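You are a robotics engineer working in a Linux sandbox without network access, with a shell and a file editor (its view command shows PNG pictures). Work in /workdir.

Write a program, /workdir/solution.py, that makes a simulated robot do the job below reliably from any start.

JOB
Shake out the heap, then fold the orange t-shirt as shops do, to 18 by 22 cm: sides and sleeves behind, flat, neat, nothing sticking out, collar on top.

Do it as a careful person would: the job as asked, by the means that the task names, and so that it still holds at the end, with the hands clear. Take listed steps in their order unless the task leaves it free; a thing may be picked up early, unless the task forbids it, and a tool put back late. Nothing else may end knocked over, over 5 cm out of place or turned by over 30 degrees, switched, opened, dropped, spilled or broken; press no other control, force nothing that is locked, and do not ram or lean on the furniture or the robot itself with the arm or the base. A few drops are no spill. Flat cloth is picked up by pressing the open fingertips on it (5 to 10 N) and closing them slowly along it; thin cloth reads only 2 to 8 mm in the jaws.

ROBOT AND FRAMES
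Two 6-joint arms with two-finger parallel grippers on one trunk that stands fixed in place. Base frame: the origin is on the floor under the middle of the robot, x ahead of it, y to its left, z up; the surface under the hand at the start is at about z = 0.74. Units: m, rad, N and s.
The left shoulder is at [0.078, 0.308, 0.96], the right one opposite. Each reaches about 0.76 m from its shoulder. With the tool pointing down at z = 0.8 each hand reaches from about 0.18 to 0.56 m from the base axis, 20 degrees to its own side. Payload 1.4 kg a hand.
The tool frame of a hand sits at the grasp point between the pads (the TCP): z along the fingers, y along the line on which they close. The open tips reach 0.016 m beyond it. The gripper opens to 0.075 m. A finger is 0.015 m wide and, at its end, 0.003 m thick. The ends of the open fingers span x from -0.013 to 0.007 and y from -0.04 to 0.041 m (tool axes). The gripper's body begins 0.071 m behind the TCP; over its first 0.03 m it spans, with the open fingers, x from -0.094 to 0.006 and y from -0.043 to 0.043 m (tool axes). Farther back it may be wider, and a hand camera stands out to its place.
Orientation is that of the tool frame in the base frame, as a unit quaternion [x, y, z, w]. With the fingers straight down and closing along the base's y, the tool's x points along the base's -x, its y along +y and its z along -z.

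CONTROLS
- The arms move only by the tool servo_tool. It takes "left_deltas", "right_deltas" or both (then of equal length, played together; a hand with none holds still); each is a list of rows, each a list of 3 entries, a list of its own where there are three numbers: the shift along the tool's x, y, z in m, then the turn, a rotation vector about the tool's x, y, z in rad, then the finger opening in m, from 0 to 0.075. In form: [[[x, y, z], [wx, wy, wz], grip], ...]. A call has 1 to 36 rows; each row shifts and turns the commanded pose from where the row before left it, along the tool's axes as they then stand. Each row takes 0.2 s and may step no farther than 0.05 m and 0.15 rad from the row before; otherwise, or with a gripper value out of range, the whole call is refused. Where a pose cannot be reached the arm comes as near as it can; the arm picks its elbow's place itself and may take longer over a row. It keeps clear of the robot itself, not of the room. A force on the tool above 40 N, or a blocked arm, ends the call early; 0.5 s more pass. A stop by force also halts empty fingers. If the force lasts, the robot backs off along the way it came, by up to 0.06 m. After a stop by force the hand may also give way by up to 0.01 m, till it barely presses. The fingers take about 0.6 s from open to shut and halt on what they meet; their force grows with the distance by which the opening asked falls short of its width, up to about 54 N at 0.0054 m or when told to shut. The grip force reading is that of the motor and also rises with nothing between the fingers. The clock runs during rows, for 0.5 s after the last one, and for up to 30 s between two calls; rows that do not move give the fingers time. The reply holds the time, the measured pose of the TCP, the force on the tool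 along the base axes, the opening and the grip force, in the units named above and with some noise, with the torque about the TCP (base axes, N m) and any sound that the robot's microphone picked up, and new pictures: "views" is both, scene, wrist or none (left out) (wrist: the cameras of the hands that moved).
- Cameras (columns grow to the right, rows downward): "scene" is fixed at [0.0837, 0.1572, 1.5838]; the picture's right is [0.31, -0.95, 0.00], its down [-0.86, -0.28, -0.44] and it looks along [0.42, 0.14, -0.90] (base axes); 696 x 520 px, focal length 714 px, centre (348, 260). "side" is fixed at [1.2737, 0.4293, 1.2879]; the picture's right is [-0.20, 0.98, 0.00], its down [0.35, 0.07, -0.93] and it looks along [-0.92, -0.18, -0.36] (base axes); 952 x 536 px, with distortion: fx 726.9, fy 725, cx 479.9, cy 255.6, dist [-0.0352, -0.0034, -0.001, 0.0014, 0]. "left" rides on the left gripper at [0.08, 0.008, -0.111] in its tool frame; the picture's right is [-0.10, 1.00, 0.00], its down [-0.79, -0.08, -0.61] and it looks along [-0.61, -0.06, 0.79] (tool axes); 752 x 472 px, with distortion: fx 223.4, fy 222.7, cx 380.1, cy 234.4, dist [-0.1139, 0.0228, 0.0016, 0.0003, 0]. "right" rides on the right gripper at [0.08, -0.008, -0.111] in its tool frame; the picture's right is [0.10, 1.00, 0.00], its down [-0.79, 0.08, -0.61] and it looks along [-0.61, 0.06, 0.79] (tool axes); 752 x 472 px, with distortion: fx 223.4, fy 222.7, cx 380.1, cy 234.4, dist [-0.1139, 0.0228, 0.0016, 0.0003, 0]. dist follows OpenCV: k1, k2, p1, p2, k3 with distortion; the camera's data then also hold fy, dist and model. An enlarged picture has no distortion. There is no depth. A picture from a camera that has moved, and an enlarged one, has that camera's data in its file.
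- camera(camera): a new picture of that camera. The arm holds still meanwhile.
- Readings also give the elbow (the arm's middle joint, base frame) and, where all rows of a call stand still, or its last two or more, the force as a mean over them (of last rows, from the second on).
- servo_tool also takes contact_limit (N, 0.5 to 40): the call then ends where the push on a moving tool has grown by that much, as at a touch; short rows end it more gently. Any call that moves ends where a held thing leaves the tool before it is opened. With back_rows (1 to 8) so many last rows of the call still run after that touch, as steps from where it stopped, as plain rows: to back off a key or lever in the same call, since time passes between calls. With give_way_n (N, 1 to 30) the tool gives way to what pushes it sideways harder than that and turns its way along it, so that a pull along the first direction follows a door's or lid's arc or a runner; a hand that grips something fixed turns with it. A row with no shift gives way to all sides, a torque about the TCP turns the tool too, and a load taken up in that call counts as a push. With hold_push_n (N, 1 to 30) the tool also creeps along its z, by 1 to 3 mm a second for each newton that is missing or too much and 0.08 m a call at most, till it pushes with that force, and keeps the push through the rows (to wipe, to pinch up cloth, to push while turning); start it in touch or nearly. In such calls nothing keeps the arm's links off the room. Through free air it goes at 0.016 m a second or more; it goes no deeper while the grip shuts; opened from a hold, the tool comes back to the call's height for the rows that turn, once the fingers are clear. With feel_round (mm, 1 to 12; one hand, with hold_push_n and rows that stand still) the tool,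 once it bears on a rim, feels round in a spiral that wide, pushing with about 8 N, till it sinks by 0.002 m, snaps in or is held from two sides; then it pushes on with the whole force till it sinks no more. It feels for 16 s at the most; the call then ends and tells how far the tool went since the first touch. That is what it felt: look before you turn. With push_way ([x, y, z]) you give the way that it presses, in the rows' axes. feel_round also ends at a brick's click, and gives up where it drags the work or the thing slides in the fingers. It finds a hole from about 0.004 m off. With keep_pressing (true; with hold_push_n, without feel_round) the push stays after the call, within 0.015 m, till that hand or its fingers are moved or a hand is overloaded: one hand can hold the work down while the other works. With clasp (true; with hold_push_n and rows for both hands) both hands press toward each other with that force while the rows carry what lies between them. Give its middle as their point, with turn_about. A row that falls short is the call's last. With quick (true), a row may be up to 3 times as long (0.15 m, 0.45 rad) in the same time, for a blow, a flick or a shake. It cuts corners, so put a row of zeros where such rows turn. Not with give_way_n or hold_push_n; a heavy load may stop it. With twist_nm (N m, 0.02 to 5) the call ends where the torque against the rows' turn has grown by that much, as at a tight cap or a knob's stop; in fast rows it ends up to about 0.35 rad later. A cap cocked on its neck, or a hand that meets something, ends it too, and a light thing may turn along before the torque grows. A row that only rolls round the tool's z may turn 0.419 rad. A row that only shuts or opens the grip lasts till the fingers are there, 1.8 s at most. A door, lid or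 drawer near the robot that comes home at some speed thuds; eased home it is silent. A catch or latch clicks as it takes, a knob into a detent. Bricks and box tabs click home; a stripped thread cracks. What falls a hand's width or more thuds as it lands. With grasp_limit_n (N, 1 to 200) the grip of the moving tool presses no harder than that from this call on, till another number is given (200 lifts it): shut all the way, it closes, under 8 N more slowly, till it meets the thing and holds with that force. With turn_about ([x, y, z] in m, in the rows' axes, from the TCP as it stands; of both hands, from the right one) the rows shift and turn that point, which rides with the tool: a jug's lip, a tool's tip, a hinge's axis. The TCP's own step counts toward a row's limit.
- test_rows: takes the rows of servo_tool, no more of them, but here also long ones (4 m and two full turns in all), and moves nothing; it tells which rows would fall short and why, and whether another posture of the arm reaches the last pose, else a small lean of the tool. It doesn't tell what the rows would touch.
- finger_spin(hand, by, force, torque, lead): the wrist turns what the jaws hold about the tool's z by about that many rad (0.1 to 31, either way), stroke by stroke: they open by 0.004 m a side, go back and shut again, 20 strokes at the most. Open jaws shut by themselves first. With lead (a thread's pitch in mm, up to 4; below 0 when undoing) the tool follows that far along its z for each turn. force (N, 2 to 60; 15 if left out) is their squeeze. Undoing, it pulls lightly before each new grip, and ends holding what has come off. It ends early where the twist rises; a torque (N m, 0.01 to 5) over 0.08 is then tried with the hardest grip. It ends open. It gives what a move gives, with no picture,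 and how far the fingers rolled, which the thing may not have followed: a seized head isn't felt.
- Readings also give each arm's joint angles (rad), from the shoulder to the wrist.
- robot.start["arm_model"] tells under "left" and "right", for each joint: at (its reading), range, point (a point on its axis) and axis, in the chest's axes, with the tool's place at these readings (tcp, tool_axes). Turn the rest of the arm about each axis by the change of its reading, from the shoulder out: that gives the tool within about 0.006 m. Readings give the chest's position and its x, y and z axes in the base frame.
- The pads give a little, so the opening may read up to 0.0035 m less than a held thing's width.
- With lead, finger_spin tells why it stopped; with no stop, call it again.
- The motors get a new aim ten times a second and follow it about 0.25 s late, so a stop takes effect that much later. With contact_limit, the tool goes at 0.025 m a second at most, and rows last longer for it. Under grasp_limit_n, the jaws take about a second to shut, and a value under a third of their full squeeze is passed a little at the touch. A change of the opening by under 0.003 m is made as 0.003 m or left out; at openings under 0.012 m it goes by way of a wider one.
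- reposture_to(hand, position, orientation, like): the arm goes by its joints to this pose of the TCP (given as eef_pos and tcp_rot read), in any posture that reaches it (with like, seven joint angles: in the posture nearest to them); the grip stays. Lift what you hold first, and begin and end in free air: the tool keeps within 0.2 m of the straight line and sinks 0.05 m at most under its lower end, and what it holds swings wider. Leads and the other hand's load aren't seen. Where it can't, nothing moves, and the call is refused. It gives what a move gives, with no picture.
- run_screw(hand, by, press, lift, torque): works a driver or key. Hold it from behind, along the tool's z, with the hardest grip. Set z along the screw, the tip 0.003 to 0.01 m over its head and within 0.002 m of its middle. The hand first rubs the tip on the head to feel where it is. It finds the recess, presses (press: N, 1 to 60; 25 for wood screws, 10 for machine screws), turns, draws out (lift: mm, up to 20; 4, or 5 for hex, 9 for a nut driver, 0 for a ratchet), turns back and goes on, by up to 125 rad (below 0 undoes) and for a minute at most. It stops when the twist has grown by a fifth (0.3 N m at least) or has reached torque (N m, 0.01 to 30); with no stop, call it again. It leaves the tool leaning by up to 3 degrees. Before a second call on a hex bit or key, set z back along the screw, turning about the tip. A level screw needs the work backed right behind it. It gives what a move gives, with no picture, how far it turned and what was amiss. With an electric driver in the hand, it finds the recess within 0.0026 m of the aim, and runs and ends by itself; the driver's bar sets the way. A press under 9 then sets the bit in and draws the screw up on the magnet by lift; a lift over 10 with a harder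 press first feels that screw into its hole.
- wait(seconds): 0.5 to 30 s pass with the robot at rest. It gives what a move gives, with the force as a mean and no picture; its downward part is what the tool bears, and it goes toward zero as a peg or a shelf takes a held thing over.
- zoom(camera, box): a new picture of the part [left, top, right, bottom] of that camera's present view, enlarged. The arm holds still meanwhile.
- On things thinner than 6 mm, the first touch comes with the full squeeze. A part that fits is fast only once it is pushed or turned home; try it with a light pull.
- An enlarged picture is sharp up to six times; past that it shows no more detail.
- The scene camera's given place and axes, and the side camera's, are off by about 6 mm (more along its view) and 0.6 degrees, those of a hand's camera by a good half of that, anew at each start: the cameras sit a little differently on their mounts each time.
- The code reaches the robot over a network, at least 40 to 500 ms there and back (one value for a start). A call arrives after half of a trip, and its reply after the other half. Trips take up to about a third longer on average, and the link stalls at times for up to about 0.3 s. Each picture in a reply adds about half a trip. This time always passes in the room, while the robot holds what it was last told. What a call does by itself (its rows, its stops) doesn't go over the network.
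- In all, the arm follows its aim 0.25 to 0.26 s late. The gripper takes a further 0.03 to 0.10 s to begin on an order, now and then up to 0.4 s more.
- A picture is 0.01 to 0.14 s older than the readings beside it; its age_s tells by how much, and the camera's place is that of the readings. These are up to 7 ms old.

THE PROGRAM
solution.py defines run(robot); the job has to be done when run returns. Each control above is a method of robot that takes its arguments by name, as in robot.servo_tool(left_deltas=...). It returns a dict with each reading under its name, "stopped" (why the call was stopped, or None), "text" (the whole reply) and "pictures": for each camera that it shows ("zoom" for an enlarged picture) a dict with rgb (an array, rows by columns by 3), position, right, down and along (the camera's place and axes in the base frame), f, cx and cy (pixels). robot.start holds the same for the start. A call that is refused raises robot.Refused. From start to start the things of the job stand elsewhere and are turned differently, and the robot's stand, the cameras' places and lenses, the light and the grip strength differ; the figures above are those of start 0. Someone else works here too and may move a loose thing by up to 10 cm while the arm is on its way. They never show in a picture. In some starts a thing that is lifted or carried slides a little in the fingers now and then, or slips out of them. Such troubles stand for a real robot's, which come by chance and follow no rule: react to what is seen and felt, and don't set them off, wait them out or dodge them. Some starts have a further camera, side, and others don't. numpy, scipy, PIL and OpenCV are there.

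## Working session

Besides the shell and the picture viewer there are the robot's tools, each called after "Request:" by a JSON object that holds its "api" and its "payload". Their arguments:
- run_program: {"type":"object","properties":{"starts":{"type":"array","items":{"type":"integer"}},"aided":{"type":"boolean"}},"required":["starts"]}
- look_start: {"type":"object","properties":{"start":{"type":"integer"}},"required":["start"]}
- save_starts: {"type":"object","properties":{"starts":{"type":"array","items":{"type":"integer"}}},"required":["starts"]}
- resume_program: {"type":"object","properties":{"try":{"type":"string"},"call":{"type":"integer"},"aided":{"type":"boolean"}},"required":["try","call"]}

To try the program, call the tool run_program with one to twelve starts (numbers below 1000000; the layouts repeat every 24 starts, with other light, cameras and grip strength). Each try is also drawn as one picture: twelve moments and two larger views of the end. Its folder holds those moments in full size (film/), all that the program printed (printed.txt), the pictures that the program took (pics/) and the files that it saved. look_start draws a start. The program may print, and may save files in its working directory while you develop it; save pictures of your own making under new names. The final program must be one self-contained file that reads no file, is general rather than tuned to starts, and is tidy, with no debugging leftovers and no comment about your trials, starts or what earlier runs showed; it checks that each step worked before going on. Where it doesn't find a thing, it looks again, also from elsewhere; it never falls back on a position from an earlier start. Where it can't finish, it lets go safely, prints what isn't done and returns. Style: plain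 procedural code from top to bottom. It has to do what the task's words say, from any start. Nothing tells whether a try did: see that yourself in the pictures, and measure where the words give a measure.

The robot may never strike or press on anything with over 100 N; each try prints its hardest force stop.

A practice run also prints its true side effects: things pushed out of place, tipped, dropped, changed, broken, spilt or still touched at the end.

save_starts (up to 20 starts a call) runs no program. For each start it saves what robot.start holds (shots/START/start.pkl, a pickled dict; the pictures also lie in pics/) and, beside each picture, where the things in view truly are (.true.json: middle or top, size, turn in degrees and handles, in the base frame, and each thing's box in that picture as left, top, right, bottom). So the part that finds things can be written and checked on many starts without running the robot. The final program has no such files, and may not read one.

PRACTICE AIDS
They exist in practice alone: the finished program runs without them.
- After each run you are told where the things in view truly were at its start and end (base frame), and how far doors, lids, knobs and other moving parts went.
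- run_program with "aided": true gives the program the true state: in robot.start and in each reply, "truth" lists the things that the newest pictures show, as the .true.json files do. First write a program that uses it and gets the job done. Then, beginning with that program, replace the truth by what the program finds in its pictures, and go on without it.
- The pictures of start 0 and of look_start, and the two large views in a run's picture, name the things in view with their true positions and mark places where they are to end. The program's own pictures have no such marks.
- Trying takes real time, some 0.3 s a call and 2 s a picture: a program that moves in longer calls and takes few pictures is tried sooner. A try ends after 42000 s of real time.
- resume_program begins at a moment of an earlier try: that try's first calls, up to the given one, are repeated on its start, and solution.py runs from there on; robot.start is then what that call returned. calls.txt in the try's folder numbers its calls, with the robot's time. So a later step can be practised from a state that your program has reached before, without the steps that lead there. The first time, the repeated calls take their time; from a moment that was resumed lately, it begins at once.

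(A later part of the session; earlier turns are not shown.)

```bash
cd /workdir/dev; cat job.py
```

```text
# ---------------------------------------------------------------- finding the shirt
# A frame is the middle of the hem and the shirt's axes: u across it, away from the robot, and v toward the collar.

HEM_CORNER, NECK_POINT, SLEEVE_TIP = np.array([0.157, 0]), np.array([0.053, 0.443]), np.array([0.245, 0.335])
FAR_SIDE = np.array([(0, 0), HEM_CORNER, (0.157, 0.262), (0.195, 0.255), SLEEVE_TIP, NECK_POINT, (0.01, 0.428)])
HEM_OUT, SHOULDER_OUT = np.array([0.71, -0.71]), np.array([0.49, 0.87])
NEAR = np.array([-1, 1])

OVERVIEW = {"left": headed("left", (0.3, 0.44, 1.15), 0.25, 0.0),
            "right": headed("right", (0.33, -0.08, 1.08), 2.0, 0.0)}
END_VIEW = {"left": headed("left", (0.32, 0.56, 1.04), -0.9, 0.0),
            "right": headed("right", (0.33, -0.03, 0.98), 1.57, 0.0)}
SIDE_VIEW = {"left": headed("left", (0.33, 0.45, 1.0), -1.0, 0.0),
             "right": headed("right", (0.3, -0.12, 0.98), 0.7, 0.0)}
MIDDLE_VIEW = {"left": headed("left", (0.33, 0.26, 0.98), -1.57, 0.0),
               "right": headed("right", (0.33, -0.15, 0.98), 1.57, 0.0)}
PARKED = headed("right", (0.28, -0.27, 1.0), 1.5)


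def frame_at(origin, angle):
    return np.array(origin, float), np.array([direction(angle - np.pi / 2), direction(angle)])


def placed(frame, points):
    return frame[0] + np.asarray(points) @ frame[1]


def local(frame, points):
    return (points - frame[0]) @ frame[1].T


def survey(robot):
    """Charts the table from several places, and gives the shirt's outline."""
    take_readings(robot.start)
    for hand in HANDS:
        aim[hand], droop[hand], shift[hand] = measured(hand) + (0.075,), np.zeros(3), np.zeros(3)
    views = [new_view(hand, robot.start["pictures"][hand]) for hand in HANDS]
    for poses, cameras in ((SIDE_VIEW, "wrist"), (OVERVIEW, "both")):
        views += [new_view(*shot) for shot in move(robot, poses, views=cameras).items()]
    chart_table(views)
    mask = shirt_mask(views)
    chart_room(views, mask)
    snap(views, mask); note('survey', [int(v['agreed']) for v in views], cast); pickle.dump(table, open('table.pkl', 'wb'))
    return mask


def look(robot, *stands):
    """Brings hands to one stand after another from which they see well; gives the shirt's outline and the views."""
    ways, views = [{hand: drawn_back(hand, 0.88) for hand in stands[0]}], []
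    if span() < 0.22:  # the hands stand side by side, and have to pass each other before they turn
        ways.append({"left": to(ways[0]["left"][0] + (0.01, 0.15, 0.02))})
    for poses in stands:
        views += views_of(move(robot, *ways, poses, poses, views="both" if poses is stands[-1] else "wrist", **BRISK))
        ways = []
    mask = shirt_mask(views)
    if stands[-1] is OVERVIEW:
        chart_room(views, mask)
    snap(views, mask, truth(), '.look'); note(DEV['stage'], 'look', [int(v.get('agreed', 0)) for v in views], 'area', mask.sum() * CELL ** 2, told())
    return mask, views


def is_shirt(mask):
    return mask.sum() * CELL ** 2 > 0.015


def find_shirt(robot):
    """The shirt's outline and the views of it, looked for from one place after another."""
    for stands in ((END_VIEW, OVERVIEW), (MIDDLE_VIEW,), (SIDE_VIEW,)):
        mask, views = look(robot, *stands)
        if is_shirt(mask):
            return mask, views
    raise Setback("the shirt is not to be seen on the table")


def ends_of(mask):
    """The outline's two corners that lie farthest apart, the left one first, each with the way that it points."""
    hull = GRID[tuple(cv2.convexHull(np.argwhere(mask))[:, 0].T)]
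    left, right = sorted(hull[list(divmod(cdist(hull, hull).argmax(), len(hull)))], key=lambda end: -end[1])
    return tip_of(mask, unit(left - right)), tip_of(mask, unit(right - left))


def fit_far_side(mask):
    """The frame in which the far side of a flat shirt best fits the outline, and how far off it is on average."""
    rim = np.concatenate([np.linspace(a, b, int(np.linalg.norm(b - a) / 0.015), endpoint=False)
                          for a, b in zip(FAR_SIDE, FAR_SIDE[1:])])
    off = CELL * (distance_transform_edt(mask) + distance_transform_edt(~mask) - 0.5)
    shifts = 0.004 * (np.indices((41, 41)).reshape(2, -1).T - 20)
    fits = []
    for angle in np.arange(1.1, 2.1, 0.03):
        axes = frame_at((0, 0), angle)[1]
        origins = GRID[mask].mean(0) - np.array([0.03, 0.22]) @ axes + shifts
        misfits = np.minimum(off[cells(origins[:, None] + rim @ axes)], 0.03).mean(1)
        fits.append((frame_at(origins[misfits.argmin()], angle), misfits.min()))
    return min(fits, key=lambda fit: fit[1])


def corner_of(mask, frame, expected, outward, within=0.07):
    return farthest(mask, outward @ frame[1], placed(frame, expected), within)


def edge_at(mask, frame, side, level):
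    """The u of the outline's near (side -1) or far (side 1) edge at this v."""
    points = local(frame, GRID[mask])
    across = points[abs(points[:, 1] - level) < 0.015, 0]
    if len(across) < 30:
        raise Setback("the shirt doesn't lie as it should")
    return side * np.percentile(side * across, 99)


def end_at(mask, frame, side, across):
    """The v of the outline's hem (side -1) or top (side 1) at this u."""
    return edge_at(mask, (frame[0], frame[1][::-1]), side, across)


def shows_print(views, mask):
    """Whether the yellow or the blue of the print on the shirt's chest is to be seen."""
    inside = shaped(shaped(mask, cv2.MORPH_CLOSE, 0.04), cv2.MORPH_ERODE, 0.016)
    counts = []
    for view in views:
        tints, light = tints_of(cv2.GaussianBlur(from_above(view, 0.01), (0, 0), 0.7))
        magenta, warmth = cv2.split(tints - view["table_tint"])
        lit = inside & (light > 3.6)
        yellow = shaped(lit & (warmth > 0.45) & (magenta < 0.15), cv2.MORPH_OPEN, 0.002)
        blue = shaped(lit & (warmth < 0.0) & (magenta > 0.4), cv2.MORPH_OPEN, 0.002)
        counts.append(yellow.sum() + blue.sum())
    note('  print', counts)
    return max(counts) > 30


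# ---------------------------------------------------------------- shaking out

HEM_HOLD = 0.135  # the u at which the hem is held


def take_heap(robot, mask):
    """Takes the heap by its two ends. The left hand first draws the right one to where the other hand reaches it."""
    stage('draw')
    left, right = ends_of(mask)
    if np.linalg.norm(right[0] - ARM_BASE["right"]) > 0.54:
        wish = {"left": grip(*right, -1.0, end_near)}
        start = pinch(robot, wish)["left"][0]
        left_end = left[0] + wish["left"]["point"] - right[0]
        goal = left_end + 0.37 * unit(np.array([0.37, -0.1]) - left_end)
        move(robot, {"left": above("left", 0.04), "right": PARKED},
             {"left": headed("left", at((start + goal) / 2, 0.8), -1.0)},
             {"left": headed("left", at(goal, 0.775), -1.2)}, step=0.04)
        check_hold(["left"])
        brush_off(robot, {"left": unit(goal - left_end)})
        stage('ends')
        left, right = ends_of(look(robot, OVERVIEW)[0])
    pinch(robot, {"left": grip(*left, -0.9, end_near), "right": grip(*right, 0.9, end_near)})


def take_anyhow(robot, mask, way):
    """The left hand shakes the shirt by a corner and trails it over the table; the right takes the trailing end."""
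    stage('tail1')
    pinch(robot, {"left": grip(*tip_of(mask, way), -0.3)})
    move(robot, {"left": above("left", 0.15), "right": PARKED}, {"left": headed("left", (0.34, 0.1, 1.34), -1.0)})
    shake(robot, ["left"])
    stage('tail2')
    move(robot, {"left": to((0.34, 0.03, 1.29))}, {"left": headed("left", (0.33, 0.47, 0.86), -1.0)})
    check_hold(["left"])
    mask, _ = look(robot, {"right": END_VIEW["right"]})
    end = farthest(mask, np.array([0, -1]))
    pinch(robot, {"right": grip(*tip_of(mask, unit(end - aim["left"][0][:2])), 1.0)})


def pair(x, z, width):
    """Aims for both hands, side by side and facing each other."""
    return {"left": headed("left", (x, 0.13 + width / 2, z), -1.3),
            "right": headed("right", (x, 0.13 - width / 2, z), 1.3)}


def shake_spread(robot, poses):
    """Lifts the shirt between both hands, draws it taut and shakes it; gives the hands' distance."""
    lifted = {hand: above(hand, 0.1) for hand in HANDS}
    lifted["left"][0][1] = max(aim["left"][0][1], aim["right"][0][1] + 0.22)
    move(robot, lifted, poses)
    width = stretch(robot)
    shake(robot, HANDS)
    return width


def shake_and_trail(robot, drop, reach):
    """Shakes the shirt, which hangs down this far, and lays its lower part on the table while the hands go forward.
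    Gives the outline of that part and the hands' distance."""
    width = shake_spread(robot, pair(0.32, TABLE + drop + 0.11, np.clip(span(), 0.26, 0.42)))
    ways = [pair(x, TABLE + drop + height, width) for x, height in ((0.26, 0.075), (0.27, -0.005), (reach, -0.205))]
    views = views_of(move(robot, *ways, views="both"))
    check_hold(HANDS)
    snap(views, shirt_mask(views), truth(), '.look'); note(DEV['stage'], held_names(), width, told())
    return shirt_mask(views) & (GRID[..., 0] < reach - 0.06), width


def is_hem(mask, left, right):
    """Whether the outline between two corners is straight, square and as wide as the hem."""
    width = np.linalg.norm(left - right)
    frame = frame_at((left + right) / 2, angle_of(left - right) - np.pi / 2)
    inner = placed(frame, list(product(np.linspace(-1, 1, 7) * (width / 2 - 0.025), (0.02, 0.06))))
    return 0.265 < width < 0.335 and mask[cells(inner)].all() and local(frame, GRID[mask])[:, 1].min() > -0.02


def hold_by_hem(robot):
    """Changes holds till the shirt hangs by its sleeves and its hem lies flat, then takes it by the hem's corners."""
    moved = None
    for _ in range(5):
        stage('pair')
        mask, width = shake_and_trail(robot, SLEEVE_TIP[1], 0.46)
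        left, right = (farthest(mask, np.array([-1, side])) for side in (0.6, -0.6))
        if width > 0.35 and is_hem(mask, left, right):
            along = unit(left - right)
            inset, outward = (HEM_CORNER[0] - HEM_HOLD) * along, along[::-1] * (-1, 1)
            grips = {"left": grip(left - inset, outward, -1.57, edge_near, tilt=0.2),
                     "right": grip(right + inset, outward, 1.57, edge_near, tilt=0.2)}
            if P['route'] == 'diag': del grips['left']  #dev
            let_go(robot, list(grips))
            pinch(robot, grips)
            return
        lies_left = (left + right)[1] / 2 + (right - left)[0] > 0.13
        moved = {"left": "right", "right": "left", None: "left" if lies_left else "right"}[moved]
        side = 1 if moved == "left" else -1
        note('  ->', moved)
        let_go(robot, [moved])
        pinch(robot, {moved: grip(*tip_of(mask, unit(np.array([-1, 0.6 * side]))), -0.9 * side)})
    raise Setback("the shirt doesn't come to hang by its sleeves")


def hold_lengthwise(robot):
    """Shakes the shirt by its hem, then takes the right shoulder with the left hand; gives the hands' distance."""
    stage('hem')
    if P['route'] == 'diag':  #dev
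        mask, width = shake_and_trail(robot, SLEEVE_TIP[1], 0.46); sleeve = farthest(mask, np.array([-1, -0.6])); offsets = GRID[mask] - sleeve  #dev
        ring = offsets[(abs(np.linalg.norm(offsets, axis=1) - 0.165) < 0.003) & (offsets[:, 1] > 0)]  #dev
        if not len(ring): raise Setback('no shoulder')  #dev
        seam = ring[ring[:, 0].argmin()]; shoulder = grip(sleeve + seam, direction(angle_of(seam) + np.pi / 2), -1.0, edge_near, tilt=0.3)  #dev
    else:  #dev
        mask, width = shake_and_trail(robot, NECK_POINT[1] - 0.015, 0.5)
        if not 0.23 < width < 0.33:
            raise Setback("the shirt doesn't hang by its hem")
        frame = frame_at((0.5, 0.13), np.pi)
        seam = placed(frame, (-P['uF'], end_at(mask, frame, 1, -P['uF'])))
        shoulder = grip(seam, NEAR * SHOULDER_OUT @ frame[1], -1.0, edge_near, tilt=0.4)
    move(robot, {"left": to(opening=0.04)}, {"left": above("left", 0.05)},
         {"left": headed("left", (0.32, 0.24, 0.98), -1.0)}, **BRISK)
    pinch(robot, {"left": shoulder})
    stage('long')
    width = shake_spread(robot, pair(0.32, 1.23, 0.32))
    note('spread', width)
    if not 0.33 < width < 0.47:
        raise Setback("the shirt doesn't hang by a shoulder and the hem")
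    return width


def lay_place(x, reached):
    """The frame, with the hem's middle this far out, in which the open shirt has room, the left hand reaches its far
    sleeve and the right hand this point of it."""
    room = CELL * (distance_transform_edt(table["free"]) - distance_transform_edt(~table["free"]))
    rim = [HEM_CORNER, (0.1, 0), (0.157, 0.06), (0.2, 0.13), (0.26, 0.2), SLEEVE_TIP, NECK_POINT, NEAR * NECK_POINT]

    def cost(frame):
        hem, sleeve = placed(frame, [reached, SLEEVE_TIP])
        faults = np.r_[0.03 - room[cells(placed(frame, rim))], 3 * (np.linalg.norm(hem - ARM_BASE["right"]) - 0.58),
                       3 * (np.linalg.norm(sleeve - ARM_BASE["left"]) - 0.59)]
        return np.sum(np.maximum(faults, 0)) + 0.1 * abs(frame[0][1] - 0.13) + 0.1 * abs(frame[1][1, 0])

    frame = min((frame_at((x, y), angle) for y in np.arange(0.06, 0.3, 0.01) for angle in np.arange(1.48, 1.7, 0.03)),
                key=cost)
    note('place', frame[0], np.degrees(angle_of(frame[1][1])), cost(frame))
    return frame


def lay(robot, frame, holds):
    """Lays the hanging shirt down toward the robot, far sleeve first, and draws it smooth; holds are the points of it
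    that the hands have."""
    width, ways = np.linalg.norm(holds["left"] - holds["right"]), []
    lines = np.linspace(SLEEVE_TIP[0] + 0.025, holds["right"][0], 8)
    for line, ahead in [(line, P['drag']) for line in lines] + [(lines[-1], 0)]:
        spots = {}
        for hand, edge in (("left", SLEEVE_TIP[0]), ("right", HEM_CORNER[0])):
            hanging = max(line - holds[hand][0], 0)
            spot = placed(frame, (min(holds[hand][0] + hanging, edge) + ahead, holds[hand][1]))
            spots[hand] = np.array([max(spot[0], 0.224), spot[1], TABLE + FINGERTIP + 0.008 + hanging])
        reach = spots["right"][:2] - ARM_BASE["right"]
        spots["right"][:2] = ARM_BASE["right"] + unit(reach) * min(np.linalg.norm(reach), 0.71)
        apart = spots["left"] - spots["right"]
        spots["left"] = spots["right"] + unit(apart) * min(np.linalg.norm(apart), width)
        ways.append({"left": headed("left", spots["left"], -0.4), "right": headed("right", spots["right"], 1.3)})
    move(robot, ways[0], *ways, step=0.045)
    note('laid', width, [(h, measured(h)[0], reading[h + '_width']) for h in HANDS])
    check_hold(HANDS)
    if P['wipe']: brush_off(robot, {"left": frame[1][1], "right": -frame[1][1]})  #dev
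    else: let_go(robot, HANDS)  #dev


def spread_out(robot):
    """Shakes the shirt that both hands have by its sleeves, by its hem and by one side, and lays it open."""
    hold_by_hem(robot)
    width = hold_lengthwise(robot) - 0.006
    stage('lay')
    uF = P['uF'] if P['route'] != 'diag' else 0.1  #dev
    holds = {"left": np.array([-uF, 0.015 + width]), "right": np.array([-HEM_HOLD, 0.015])}
    lay(robot, lay_place(0.335, (CREASE, 0)), holds)


# ---------------------------------------------------------------- folding

HALF_WIDTH = 0.09
CREASE = 0.08  # the u at which the cloth is creased; a fold bulges out beyond it


def turn_over(robot, mask, frame, last):
    """Lifts the shirt by the line of its far crease, shakes it and lays it down on its other face. The side beyond
    the crease comes to lie on top."""
    stage('turn')
    across, along = frame[1]
    neck = corner_of(mask, frame, NECK_POINT, np.array([0.1, 1]), 0.045)
    outward = SHOULDER_OUT @ frame[1]
    shoulder = edge_near(mask, neck + (P['uL'] - NECK_POINT[0]) * (across - 0.56 * along), outward)
    line = edge_at(mask, frame, 1, 0.05) - HEM_CORNER[0] + P['uR']
    hem = placed(frame, (line, end_at(mask, frame, -1, line)))
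    held = pinch(robot, {"left": grip(shoulder, outward, -0.5, edge_near), "right": grip(hem, -along, 0.0, edge_near)})
    note('  T holds', [local(frame, held[h][0]) for h in HANDS], 'neck', local(frame, neck), 'edge', edge_at(mask, frame, 1, 0.05))
    width = shake_spread(robot, {"left": headed("left", (0.39, 0.15 + span(), 1.17), -0.4),
                                 "right": headed("right", (0.39, 0.15, 1.17), 1.3)}) - 0.006
    frame = lay_place(0.33, (-CREASE, 0)) if last else lay_place(0.31, (CREASE, 0))
    lay(robot, frame, {"left": np.array([-CREASE, 0.015 + width]), "right": np.array([-CREASE, 0.015])})


def frame_by_fold(mask, frame):
    """The frame in which the near fold and the hem lie where they should."""
    low, high = (placed(frame, (edge_at(mask, frame, -1, level), level)) for level in (0.07, 0.35))
    frame = frame_at(low, angle_of(high - low))
    return placed(frame, (HALF_WIDTH, end_at(mask, frame, -1, HALF_WIDTH))), frame[1]


def lay_face_down(robot):
    """Turns the open shirt over till it lies flat on its face, its near side folded in; gives its outline and frame."""
    face_up = True
    for turns in range(5):
        stage('flat')
        mask, views = find_shirt(robot)
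        frame, misfit = fit_far_side(mask)
        face_up = shows_print(views, mask) or not face_up
        note('fit', misfit, frame[0], round(np.degrees(angle_of(frame[1][1]))), 'face_up', face_up, 'true', true_face_up()); profile(mask, frame)
        if misfit > 0.0135:
            break
        if turns and not face_up and misfit < 0.011:
            return mask, frame_by_fold(mask, frame)
        turn_over(robot, mask, frame, face_up)
    raise Setback("the shirt doesn't come to lie flat")


def fold_over(robot, frame, wish, along):
    """The left hand takes a point of the far side over the crease, and this much along it."""
    held = pinch(robot, {"left": wish})
    u, v = local(frame, held["left"][0])
    carry_over(robot, held, {"left": placed(frame, (2 * CREASE - u, v + along))})
    return look(robot, END_VIEW, OVERVIEW)[0]


def fold_far_side(robot, mask, frame):
    """Takes the far side over, first by its sleeve and then by the hem's corner; gives the outline."""
    stage('far')
    across, along = frame[1]
    tip = corner_of(mask, frame, SLEEVE_TIP, np.array([1, 0.15]))
    mask = fold_over(robot, frame, grip(tip, unit(across + 0.15 * along), 1.0, inward=-across, aside=-0.004 * along), -0.005)
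    profile(mask, frame); stage('tuck')
    edge = edge_at(mask, frame, 1, 0.03)
    if edge > HALF_WIDTH + 0.02:
        corner = placed(frame, (edge, end_at(mask, frame, -1, edge - 0.025) + P['vT']))
        mask = fold_over(robot, frame, grip(corner, across, -1.57, edge_near), 0.0)
    return mask


def strip_frame(mask, frame):
    """The frame of the shirt with both sides folded in, and its length."""
    levels = local(frame, GRID[mask])[:, 1]
    low, high = (placed(frame, ((edge_at(mask, frame, -1, level) + edge_at(mask, frame, 1, level)) / 2, level))
                 for level in (levels.min() + 0.07, levels.max() - 0.08))
    frame = frame_at(low, angle_of(high - low))
    bottom, top = end_at(mask, frame, -1, 0), max(end_at(mask, frame, 1, across) for across in (-0.05, 0.05))
    profile(mask, (placed(frame, (0, bottom)), frame[1])); note('strip', placed(frame, (0, bottom)), round(np.degrees(angle_of(frame[1][1]))), top - bottom)
    return (placed(frame, (0, bottom)), frame[1]), top - bottom


def pinch_both_sides(robot, mask, frame, end, inset):
    """Pinches the strip's sides this far from its hem (end -1) or top (end 1); the hands lean away from each other."""
    grips = {}
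    for hand, side in (("left", 1), ("right", -1)):
        level = end_at(mask, frame, end, side * 0.065) - end * inset
        point = placed(frame, (edge_at(mask, frame, side, level), level))
        grips[hand] = grip(point, side * frame[1][0], -1.3 * side, edge_near, tilt=0.55)
    return pinch(robot, grips)


def draw_to_middle(robot, mask, frame):
    """Draws the strip by its hem to where both hands reach its shoulders."""
    stage('drag')
    held = pinch_both_sides(robot, mask, frame, -1, 0.02)
    goal = frame_at((0.325, -0.165), np.pi / 2)
    spots = {hand: local(frame, held[hand][0]) * (1.12, 1) for hand in HANDS}
    arrivals = stances_for({hand: (placed(goal, spots[hand]), goal[1][0], heading, 0.55)
                            for hand, heading in zip(HANDS, (-1.3, 1.3))})
    move(robot, {hand: tips_at(hand, placed(frame, spots[hand] - (0, 0.025)), 0.014, held[hand][1]) for hand in HANDS},
         *({hand: tips_at(hand, placed(goal, spots[hand] - (0, on)), height, arrivals[hand]) for hand in HANDS}
           for on, height in ((-0.005, 0.016), (0, 0.01))), step=0.035)
    check_hold(HANDS)
    let_go(robot, HANDS)
    return goal


def fold_in_half(robot, mask, frame, length):
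    """Takes both shoulders over to the hem, so that the chest and the collar come to lie on top."""
    stage('half')
    held = pinch_both_sides(robot, mask, frame, 1, P['aside'])
    targets = {hand: placed(frame, local(frame, held[hand][0]) * (1, -1) + (0.01 * side, length))
               for hand, side in (("left", 1), ("right", -1))}
    carry_over(robot, held, targets, P['landing'], P['arch'])


def fold(robot):
    """Folds the shirt that lies open."""
    mask, frame = lay_face_down(robot)
    mask = fold_far_side(robot, mask, frame)
    frame = draw_to_middle(robot, mask, strip_frame(mask, frame)[0])
    mask, _ = look(robot, MIDDLE_VIEW)
    fold_in_half(robot, mask, *strip_frame(mask, frame))
    stage('end')
    mask, views = look(robot, MIDDLE_VIEW)
    size = np.array(cv2.minAreaRect(np.argwhere(mask).astype(np.float32))[1]) * CELL; note('END', size, mask.sum() * CELL ** 2 / size.prod(), shows_print(views, mask), told())


def withdraw(robot):
    """Lets go, and takes one hand after the other up and out of the way, as far as each will go."""
    for hand in HANDS:
        try:
            let_go(robot, [hand])
            move(robot, {hand: drawn_back(hand, 0.92)}, {hand: SIDE_VIEW[hand][:2] + (0.0,)})
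        except Setback:
            note('WITHDRAW failed', hand)
            continue


def run(robot):
    robot = Logged(robot); n = startno()  #dev
    P.update(route='diag' if n % 3 == 0 else 'hem', uF=(0.1, 0.13)[n % 2], drag=(0.02, 0.05)[n // 2 % 2], wipe=(n + n // 4) % 2, uL=(0.09, 0.1)[n // 3 % 2], uR=(0.09, 0.105)[n // 6 % 2], vT=(0.02, 0.04)[n // 2 % 2], aside=(0.02, 0.028)[n // 6 % 2], landing=(0.03, 0.05)[n // 3 % 2], arch=(0.17, 0.28)[n % 2]); note(P)  #dev
    stage('survey')
    mask = survey(robot)
    for attempt in range(6):
        try:
            if attempt == 0 and is_shirt(mask):
                take_heap(robot, mask)
            else:
                take_anyhow(robot, find_shirt(robot)[0], direction(np.pi / 2 - 0.6 * (attempt % 3 == 2)))
            spread_out(robot)
            fold(robot)
            return
        except Cap: return  #dev
        except Setback as setback:
            note('SETBACK', setback)
            if DEV['stage'] in ('hem', 'long', 'lay', 'flat'): P['route'] = 'diag'  #dev
            stage('setback')
            if time.time() - DEV['t0'] > 3000: return  #dev
            withdraw(robot)
```

```bash
cd /workdir/dev; cat devlog.py; cat snaps.py; cat cl.py; cat mock.py
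```

```text
# ---- development only
import os, pickle, time
np.set_printoptions(precision=3, suppress=True, linewidth=200)
DEV = {'n': 0, 'stage': '', 't0': time.time()}
def note(*a):
    a = [round(float(x), 4) if isinstance(x, (float, np.floating)) else x for x in a]
    with open('log.txt', 'a') as f: print(f"[{DEV['n']} t{reading.get('t',0)}]", *a, file=f)
def stage(name):
    DEV['stage'] = name
    if 'mock' in DEV: DEV['mock'].stage(name)
def startno():
    return int(os.getcwd().split('start')[-1].split('_')[0])
def tryno():
    return int(os.getcwd().split('/')[-1].split('_')[0])
class Cap(Exception): pass
class Logged:
    def __init__(s, robot):
        s.robot = robot; s.start = robot.start; s.Refused = robot.Refused
        pickle.dump(robot.start, open('start.pkl', 'wb'))
    def __getattr__(s, name):
        def call(**kw):
            t = time.time(); r = getattr(s.robot, name)(**kw); DEV['n'] += 1
            lean = dict(r, pictures={c: {k: v for k, v in p.items() if k != 'rgb'} for c, p in r.get('pictures', {}).items()})
            if 'truth' in r:
                lean['truth'] = [x for x in r['truth'] if 'shirt' in x['name']]
                if lean['truth']: DEV['truth'] = lean['truth'][0]
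            with open('calls.pkl', 'ab') as f: pickle.dump((DEV['n'], name, kw, lean, time.time() - t), f)
            if time.time() - DEV['t0'] > DEV.get('cap', 7000): note('CAP'); DEV['cap'] = 1e9; raise Cap
            if r.get('stopped'): note('STOPPED', r['stopped'])
            if 'out of reach' in r.get('text', ''): note('SHORT', r['text'][r['text'].index('out of reach') - 11:][:220].split('\n')[0])
            return r
        return call
def snap(views, mask=None, marks=(), tag=''):
    lean = [dict(v, rgb=cv2.imencode('.jpg', v['rgb'], [1, 95])[1]) for v in views]
    with open('views.pkl', 'ab') as f:
        pickle.dump(dict(n=DEV['n'], tag=DEV['stage'] + tag, views=lean, mask=None if mask is None else np.packbits(mask), marks=np.array(marks), truth=DEV.get('truth'),
                         aim=dict(aim), hands={h: measured(h) for h in aim}, state=(dict(droop), dict(cast), dict(shift))), f)
def truth():
    t = DEV.get('truth'); return np.array(t['own_corners'] + [t['neck']]) if t else np.zeros((5, 3))
def told():
    t = DEV.get('truth'); return f"open {t['lies_open']} top {t['top_z']} {truth().ravel()}" if t else ''
def held_names():
    d = np.array([np.linalg.norm(truth() - measured(h)[0], axis=1) for h in HANDS]); return [(int(x.argmin()), round(float(x.min()), 3)) for x in d]
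def profile(mask, frame):
    points = local(frame, GRID[mask]); ends = np.percentile(points[:, 1], [0.2, 99.8])
    rows = [np.percentile(points[abs(points[:, 1] - v) < 0.008, 0], [0.5, 99.5]) for v in np.linspace(ends[0] + 0.02, ends[1] - 0.05, 7)]
    note('  profile', ends, np.array(rows).T.ravel())
P = {}
def true_face_up():
    c = truth(); return float(np.sign(np.cross(c[1] - c[0], c[4] - c[0])[2]))
"""usage: snaps.py out cols scale runglob tagregex [box x0 x1 y0 y1]"""
import sys,glob,re,pickle,cv2,numpy as np,core
from cl import load
from vis import sheet
def records(run):
    R=load(run+'/views.pkl')
    for r in R: r['run']=run
    return R
def views(r): return [dict(v,rgb=cv2.imdecode(v['rgb'],1)) for v in r['views']]
def mask(r): return None if r['mask'] is None else np.unpackbits(r['mask'])[:400*660].reshape(400,660)>0
def draw(r,box=(0.1,0.76,-0.3,0.78),res=0.002,m=None,marks=None,text=''):
    X,Y=np.meshgrid(np.arange(box[1],box[0],-res),np.arange(box[3],box[2],-res),indexing='ij'); P=np.dstack([X,Y,X*0+0.744]); num=0; den=1e-9
    for v in views(r):
        im=cv2.remap(v['rgb'],core.project(v,P).astype(np.float32),None,cv2.INTER_LINEAR)
        t,l=core.tints_of(cv2.GaussianBlur(im,(0,0),0.7)); t=t-v['table_tint']; good=((abs(t[...,0])<0.15)&(abs(t[...,1])<0.3)|(t[...,1]>0.55))&(l>3.3)
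        h=v['position'][2]-0.74; px=(np.sum((P[...,:2]-v['position'][:2])**2,-1)+h*h)/h/v['f']
        w=(good+0.002*(im.sum(2)>0))*(0.002/px)**4*(0.5 if v['camera']=='scene' else 1); num=num+im*w[...,None]; den=den+w[...,None]
    im=np.ascontiguousarray((num/den).astype(np.uint8)); pix=lambda p:np.round(np.stack([box[3]-p[...,1],box[1]-p[...,0]],-1)/res).astype(np.int32)
    m=mask(r) if m is None else m
    if m is not None:
        for c in cv2.findContours(m.astype(np.uint8),cv2.RETR_LIST,cv2.CHAIN_APPROX_NONE)[0]: cv2.polylines(im,[pix(core.GRID[c[:,0,1],c[:,0,0]])],True,(255,255,255),1)
    for k,p in enumerate(r['marks'] if marks is None else marks): cv2.circle(im,tuple(map(int,pix(np.array(p[:2])))),3,[(0,0,255),(255,0,255),(0,255,255),(255,255,0),(0,0,0),(255,255,255)][k%6],-1)
    o=f" o{r['truth']['lies_open']} z{r['truth']['top_z']}" if r['truth'] else ''
    cv2.putText(im,f"{r['run'].split('start')[1]} {r['n']} {r['tag']}{o} {text}",(3,16),0,0.55,(255,255,0),2); return im
if __name__=='__main__':
    box=tuple(map(float,sys.argv[6:10])) or (0.1,0.76,-0.3,0.78); ims=[]
    for run in sorted(glob.glob(sys.argv[4] if sys.argv[4][0]=='/' else '/workdir/runs/'+sys.argv[4])):
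        ims+=[draw(r,box,0.002/float(sys.argv[3])) for r in records(run) if re.search(sys.argv[5],r['tag'])]
    sheet(ims,int(sys.argv[2]),sys.argv[1],1)
import sys,pickle,numpy as np
np.set_printoptions(precision=3,suppress=True,linewidth=200)
def load(f):
    out=[]
    with open(f,'rb') as h:
        while True:
            try: out.append(pickle.load(h))
            except EOFError: return out
if __name__=='__main__':
    C=load(f'/workdir/runs/{sys.argv[1]}/calls.pkl')
    for n,name,kw,r,dt in C:
        if int(sys.argv[2])<=n<=int(sys.argv[3]):
            print(n,name,{k:(len(v) if isinstance(v,list) else v) for k,v in kw.items()},'t',r.get('t'),'real',round(dt))
            if len(sys.argv)>4: print('   ',r['text'][:int(sys.argv[4])].replace('\n',' | '))
            for h in ('left','right'):
                if h+'_deltas' in kw: print('    ',h,np.array(r[h+'_eef_pos']),r[h+'_width'],r[h+'_finger_force'],r[h+'_ft_force'])
import sys,os,pickle,shutil,numpy as np,cv2,time
from scipy.spatial.transform import Rotation as Rot
sys.path.insert(0,'/workdir/dev'); import lib0
S=pickle.load(open('/workdir/shots/0/start.pkl','rb'))
rng=np.random.default_rng(0)
tex=cv2.GaussianBlur(rng.normal(size=(1500,1800)).astype(np.float32),(0,0),2.5); tex/=tex.std()
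GROUND=np.clip(np.array([125,155,140])*(1+0.03*tex[...,None]),0,255).astype(np.uint8)
def gp(p): return np.round((np.array(p)[...,::-1]+[0.6,0.3])*1000).astype(np.int32)
XB,YB,YE=map(float,os.environ.get('BASIN','0.49,0.15,0.8').split(','))
cv2.fillPoly(GROUND,[gp([[XB,YB],[XB+.24,YB],[XB+.24,YB-.31],[XB,YB-.31]])],(240,240,240))
GROUND[:400]=60; GROUND[:,int((YE+0.6)*1000):]=60
half=np.array([[0.15,0],[0.15,0.275],[0.18,0.25],[0.24,0.322],[0.053,0.44],[0.0,0.425]])
OUT=np.vstack([half,half[-2::-1]*[-1,1]])
class Mock:
    class Refused(Exception): pass
    def __init__(s,G):
        s.G=G; s.pose={h:[np.array(S[h+'_eef_pos']),Rot.from_quat(S[h+'_tcp_rot']).as_matrix(),0.075] for h in ('left','right')}; s.t=0; s.rays={}; s.sides=0; s.poses=[]
        s.frame=None; s.stage('survey'); s.start=s.reply(['left','right','scene'])
    def show(s,poly): s.im=GROUND.copy(); cv2.fillPoly(s.im,[gp(poly)],(220,120,70))
    def stage(s,name):
        s.name=name; s.later=None; G=s.G
        if name=='survey': s.show([[.3,.52],[.42,.47],[.47,.38],[.44,.31],[.32,.34]])
        if name=='ends': s.show([[.3,.52],[.42,.47],[.45,.36],[.38,.2],[.34,.13],[.31,.2],[.28,.35]])
        if name=='tail2': s.show([[.33,.24],[.4,.1],[.31,-.2],[.26,.1]])
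        if name=='pair': s.show([[.26,.28],[.43,.28],[.43,-.02],[.26,-.02]])
        if name=='hem':
            if G['P']['route']=='diag': s.show([[.44,.32],[.36,.24],[.30,.03],[.38,.01],[.44,-.08]])
            else: s.show(G['placed'](G['frame_at']((0.72,0.13),np.pi),np.clip(OUT,[-1,.25],[1,1])))
        near=np.clip(OUT,[-.09,0],[1,1]); near[7]=[-.09,.417]; near[8]=[-.09,.3]
        strip=np.array([[.09,0],[.09,.417],[.053,.44],[0,.425],[-.053,.44],[-.09,.417],[-.09,0]])
        if name=='lay': s.turns=0
        if name=='turn': s.turns+=1
        if name=='flat':
            s.frame=G['lay_place'](0.335,(0.08,0)) if s.turns<1 else G['lay_place'](0.31,(0.08,0)) if s.turns<2 else G['lay_place'](0.33,(-0.08,0))
            s.show(G['placed'](s.frame,near))
            if s.turns==1: cv2.fillPoly(s.im,[gp(G['placed'](s.frame,[[-.03,.2],[.03,.2],[.03,.23],[-.03,.23]]))],(230,210,70))
        if name=='far': s.later=strip.copy(); s.later[0]=[.155,0]; s.later=np.insert(s.later,1,[[.155,.1],[.09,.26]],0)
        if name=='tuck': s.later=strip
        if name=='drag': s.frame=G['frame_at']((0.325,-0.165),np.pi/2); s.later=strip
        if name=='end': s.show(G['placed'](s.frame,np.minimum(strip,[1,.22])))
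    def pic(s,c):
        d=dict(S['pictures'][c]); H,W=d['rgb'].shape[:2]; A=np.array([d[k] for k in ('right','down','along')]).T; C=np.array(d['position'])
        if c!='scene':
            R0=Rot.from_quat(S[c+'_tcp_rot']).as_matrix(); T=s.pose[c][1]@R0.T; A=T@A; C=s.pose[c][0]+T@(C-S[c+'_eef_pos'])
        if c not in s.rays:
            uv=np.stack(np.meshgrid(np.arange(W),np.arange(H)),-1).reshape(-1,1,2)+0.5
            K=np.array([[d['f'],0,d['cx']],[0,d.get('fy',d['f']),d['cy']],[0,0,1]])
            xy=cv2.undistortPointsIter(uv,K,np.array(d.get('dist',np.zeros(5)),float),None,None,(1,30,0)).reshape(H,W,2); s.rays[c]=np.dstack([xy,np.ones((H,W))])
        v=s.rays[c]@A.T; k=(0.74-C[2])/np.minimum(v[...,2],-1e-3); g=C[:2]+v[...,:2]*k[...,None]
        d['rgb']=cv2.remap(s.im,((g[...,::-1]+[0.6,0.3])*1000).astype(np.float32),None,cv2.INTER_LINEAR)
        d['position']=C; d['right'],d['down'],d['along']=A.T; return d
    def reply(s,cams):
        if len(cams)>1 and s.pose['left'][2]==0 and s.pose['left'][0][2]>0.95 and getattr(s,'later',None) is not None: s.show(s.G['placed'](s.frame,s.later))
        r={'t':round(s.t,1),'stopped':None,'text':'','pictures':{c:s.pic(c) for c in cams}}
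        for h,(p,R,g) in s.pose.items():
            r.update({h+'_eef_pos':list(p),h+'_tcp_rot':Rot.from_matrix(R).as_quat(),h+'_width':max(g,0.004),h+'_finger_force':50.,h+'_ft_force':[0,0,0]})
        l,rr=np.array(r['left_eef_pos']),np.array(r['right_eef_pos']); d=l-rr; L=np.linalg.norm(d); taut={'long':0.385,'pair':0.47,'hem':0.5 if s.G['P'].get('route')=='diag' else 0.275,'turn':0.405}.get(s.name,9)
        if L>taut and l[2]>1: r['left_eef_pos']=l-d/L*min(L-taut,0.02)
        c=np.zeros((5,3))
        if s.name=='pair': c[:4]=[[.26,.21,.74],[.26,-.09,.74],rr,l]
        r['truth']=[dict(name='shirt',own_corners=c[:4].tolist(),neck=c[4].tolist(),lies_open=0.9,top_z=0.75)]
        return r
    def servo_tool(s,views='none',quick=False,**kw):
        hands=[h for h in s.pose if h+'_deltas' in kw]; assert len({len(kw[h+'_deltas']) for h in hands})==1
        rows=kw[hands[0]+'_deltas']; assert 1<=len(rows)<=36
        for k in range(len(rows)):
            for h in hands:
                d,w,g=kw[h+'_deltas'][k]
                assert np.linalg.norm(d)<=0.05*(1+2*quick) and np.linalg.norm(w)<=0.15*(1+2*quick) and 0<=g<=0.075,(d,w,g)
                p,R,_=s.pose[h]; s.pose[h]=[p+R@d,R@Rot.from_rotvec(w).as_matrix(),g]
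                m,q=lib0.ik(h,*s.pose[h][:2]); hull=s.pose[h][0]+s.G['HULL']@s.pose[h][1].T
                if m<0: print('UNREACHABLE',s.name,round(s.t,1),h,s.pose[h][0],round(m,2),q)
                if np.all(hull<[0.15,0.45,0.87],1).any() or hull[:,2].min()<0.745: print('HULL',s.name,round(s.t,1),h,s.pose[h][0],hull[:,2].min())
            H=[s.pose[h][0]+np.vstack([s.G['HULL'],[0,0,0]])@s.pose[h][1].T for h in s.pose]; gap=np.linalg.norm(H[0][:,None]-H[1],axis=2).min()
            if gap<(0.015 if s.name in ('drag','half','end') else 0.045): print('CLOSE',s.name,round(s.t,1),round(gap,3))
        s.poses.append((s.name,{h:list(p) for h,p in s.pose.items()}))
        s.t+=0.2*len(rows)+0.7
        return s.reply({'none':[],'wrist':hands,'both':hands+['scene'],'scene':['scene']}[views])
    def camera(s,camera): return {'pictures':{camera:s.pic(camera)}}
    def wait(s,seconds): s.t+=seconds; return s.reply([])
if __name__=='__main__':
  for n in sys.argv[1:]:
    d=f'/tmp/000_start{n}'; shutil.rmtree(d,ignore_errors=True); os.makedirs(d); os.chdir(d)
    G={}; exec(compile(open('/workdir/solution.py').read(),'/workdir/solution.py','exec'),G); m=Mock(G); G['DEV']['mock']=m; G['run'](m); print(n,'time',m.t); os.system('grep SETBACK log.txt')
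    pickle.dump(m.poses,open('poses.pkl','wb'))
```

```bash
cd /workdir/dev; python snaps.py a.png 5 1.0 '016_start7[69]' '(flat|far|tuck|drag)\.look' 0.12 0.66 -0.25 0.7; python snaps.py b.png 5 1.0 '016_start8[02]' '(flat|far|tuck|drag)\.look' 0.12 0.66 -0.25 0.7; ls /workdir/runs | tail -15
```

```text
015_start73
015_start74
015_start75
016_start76
016_start77
016_start78
016_start79
016_start80
016_start81
016_start82
016_start83
016_start84
016_start85
016_start86
016_start87
```

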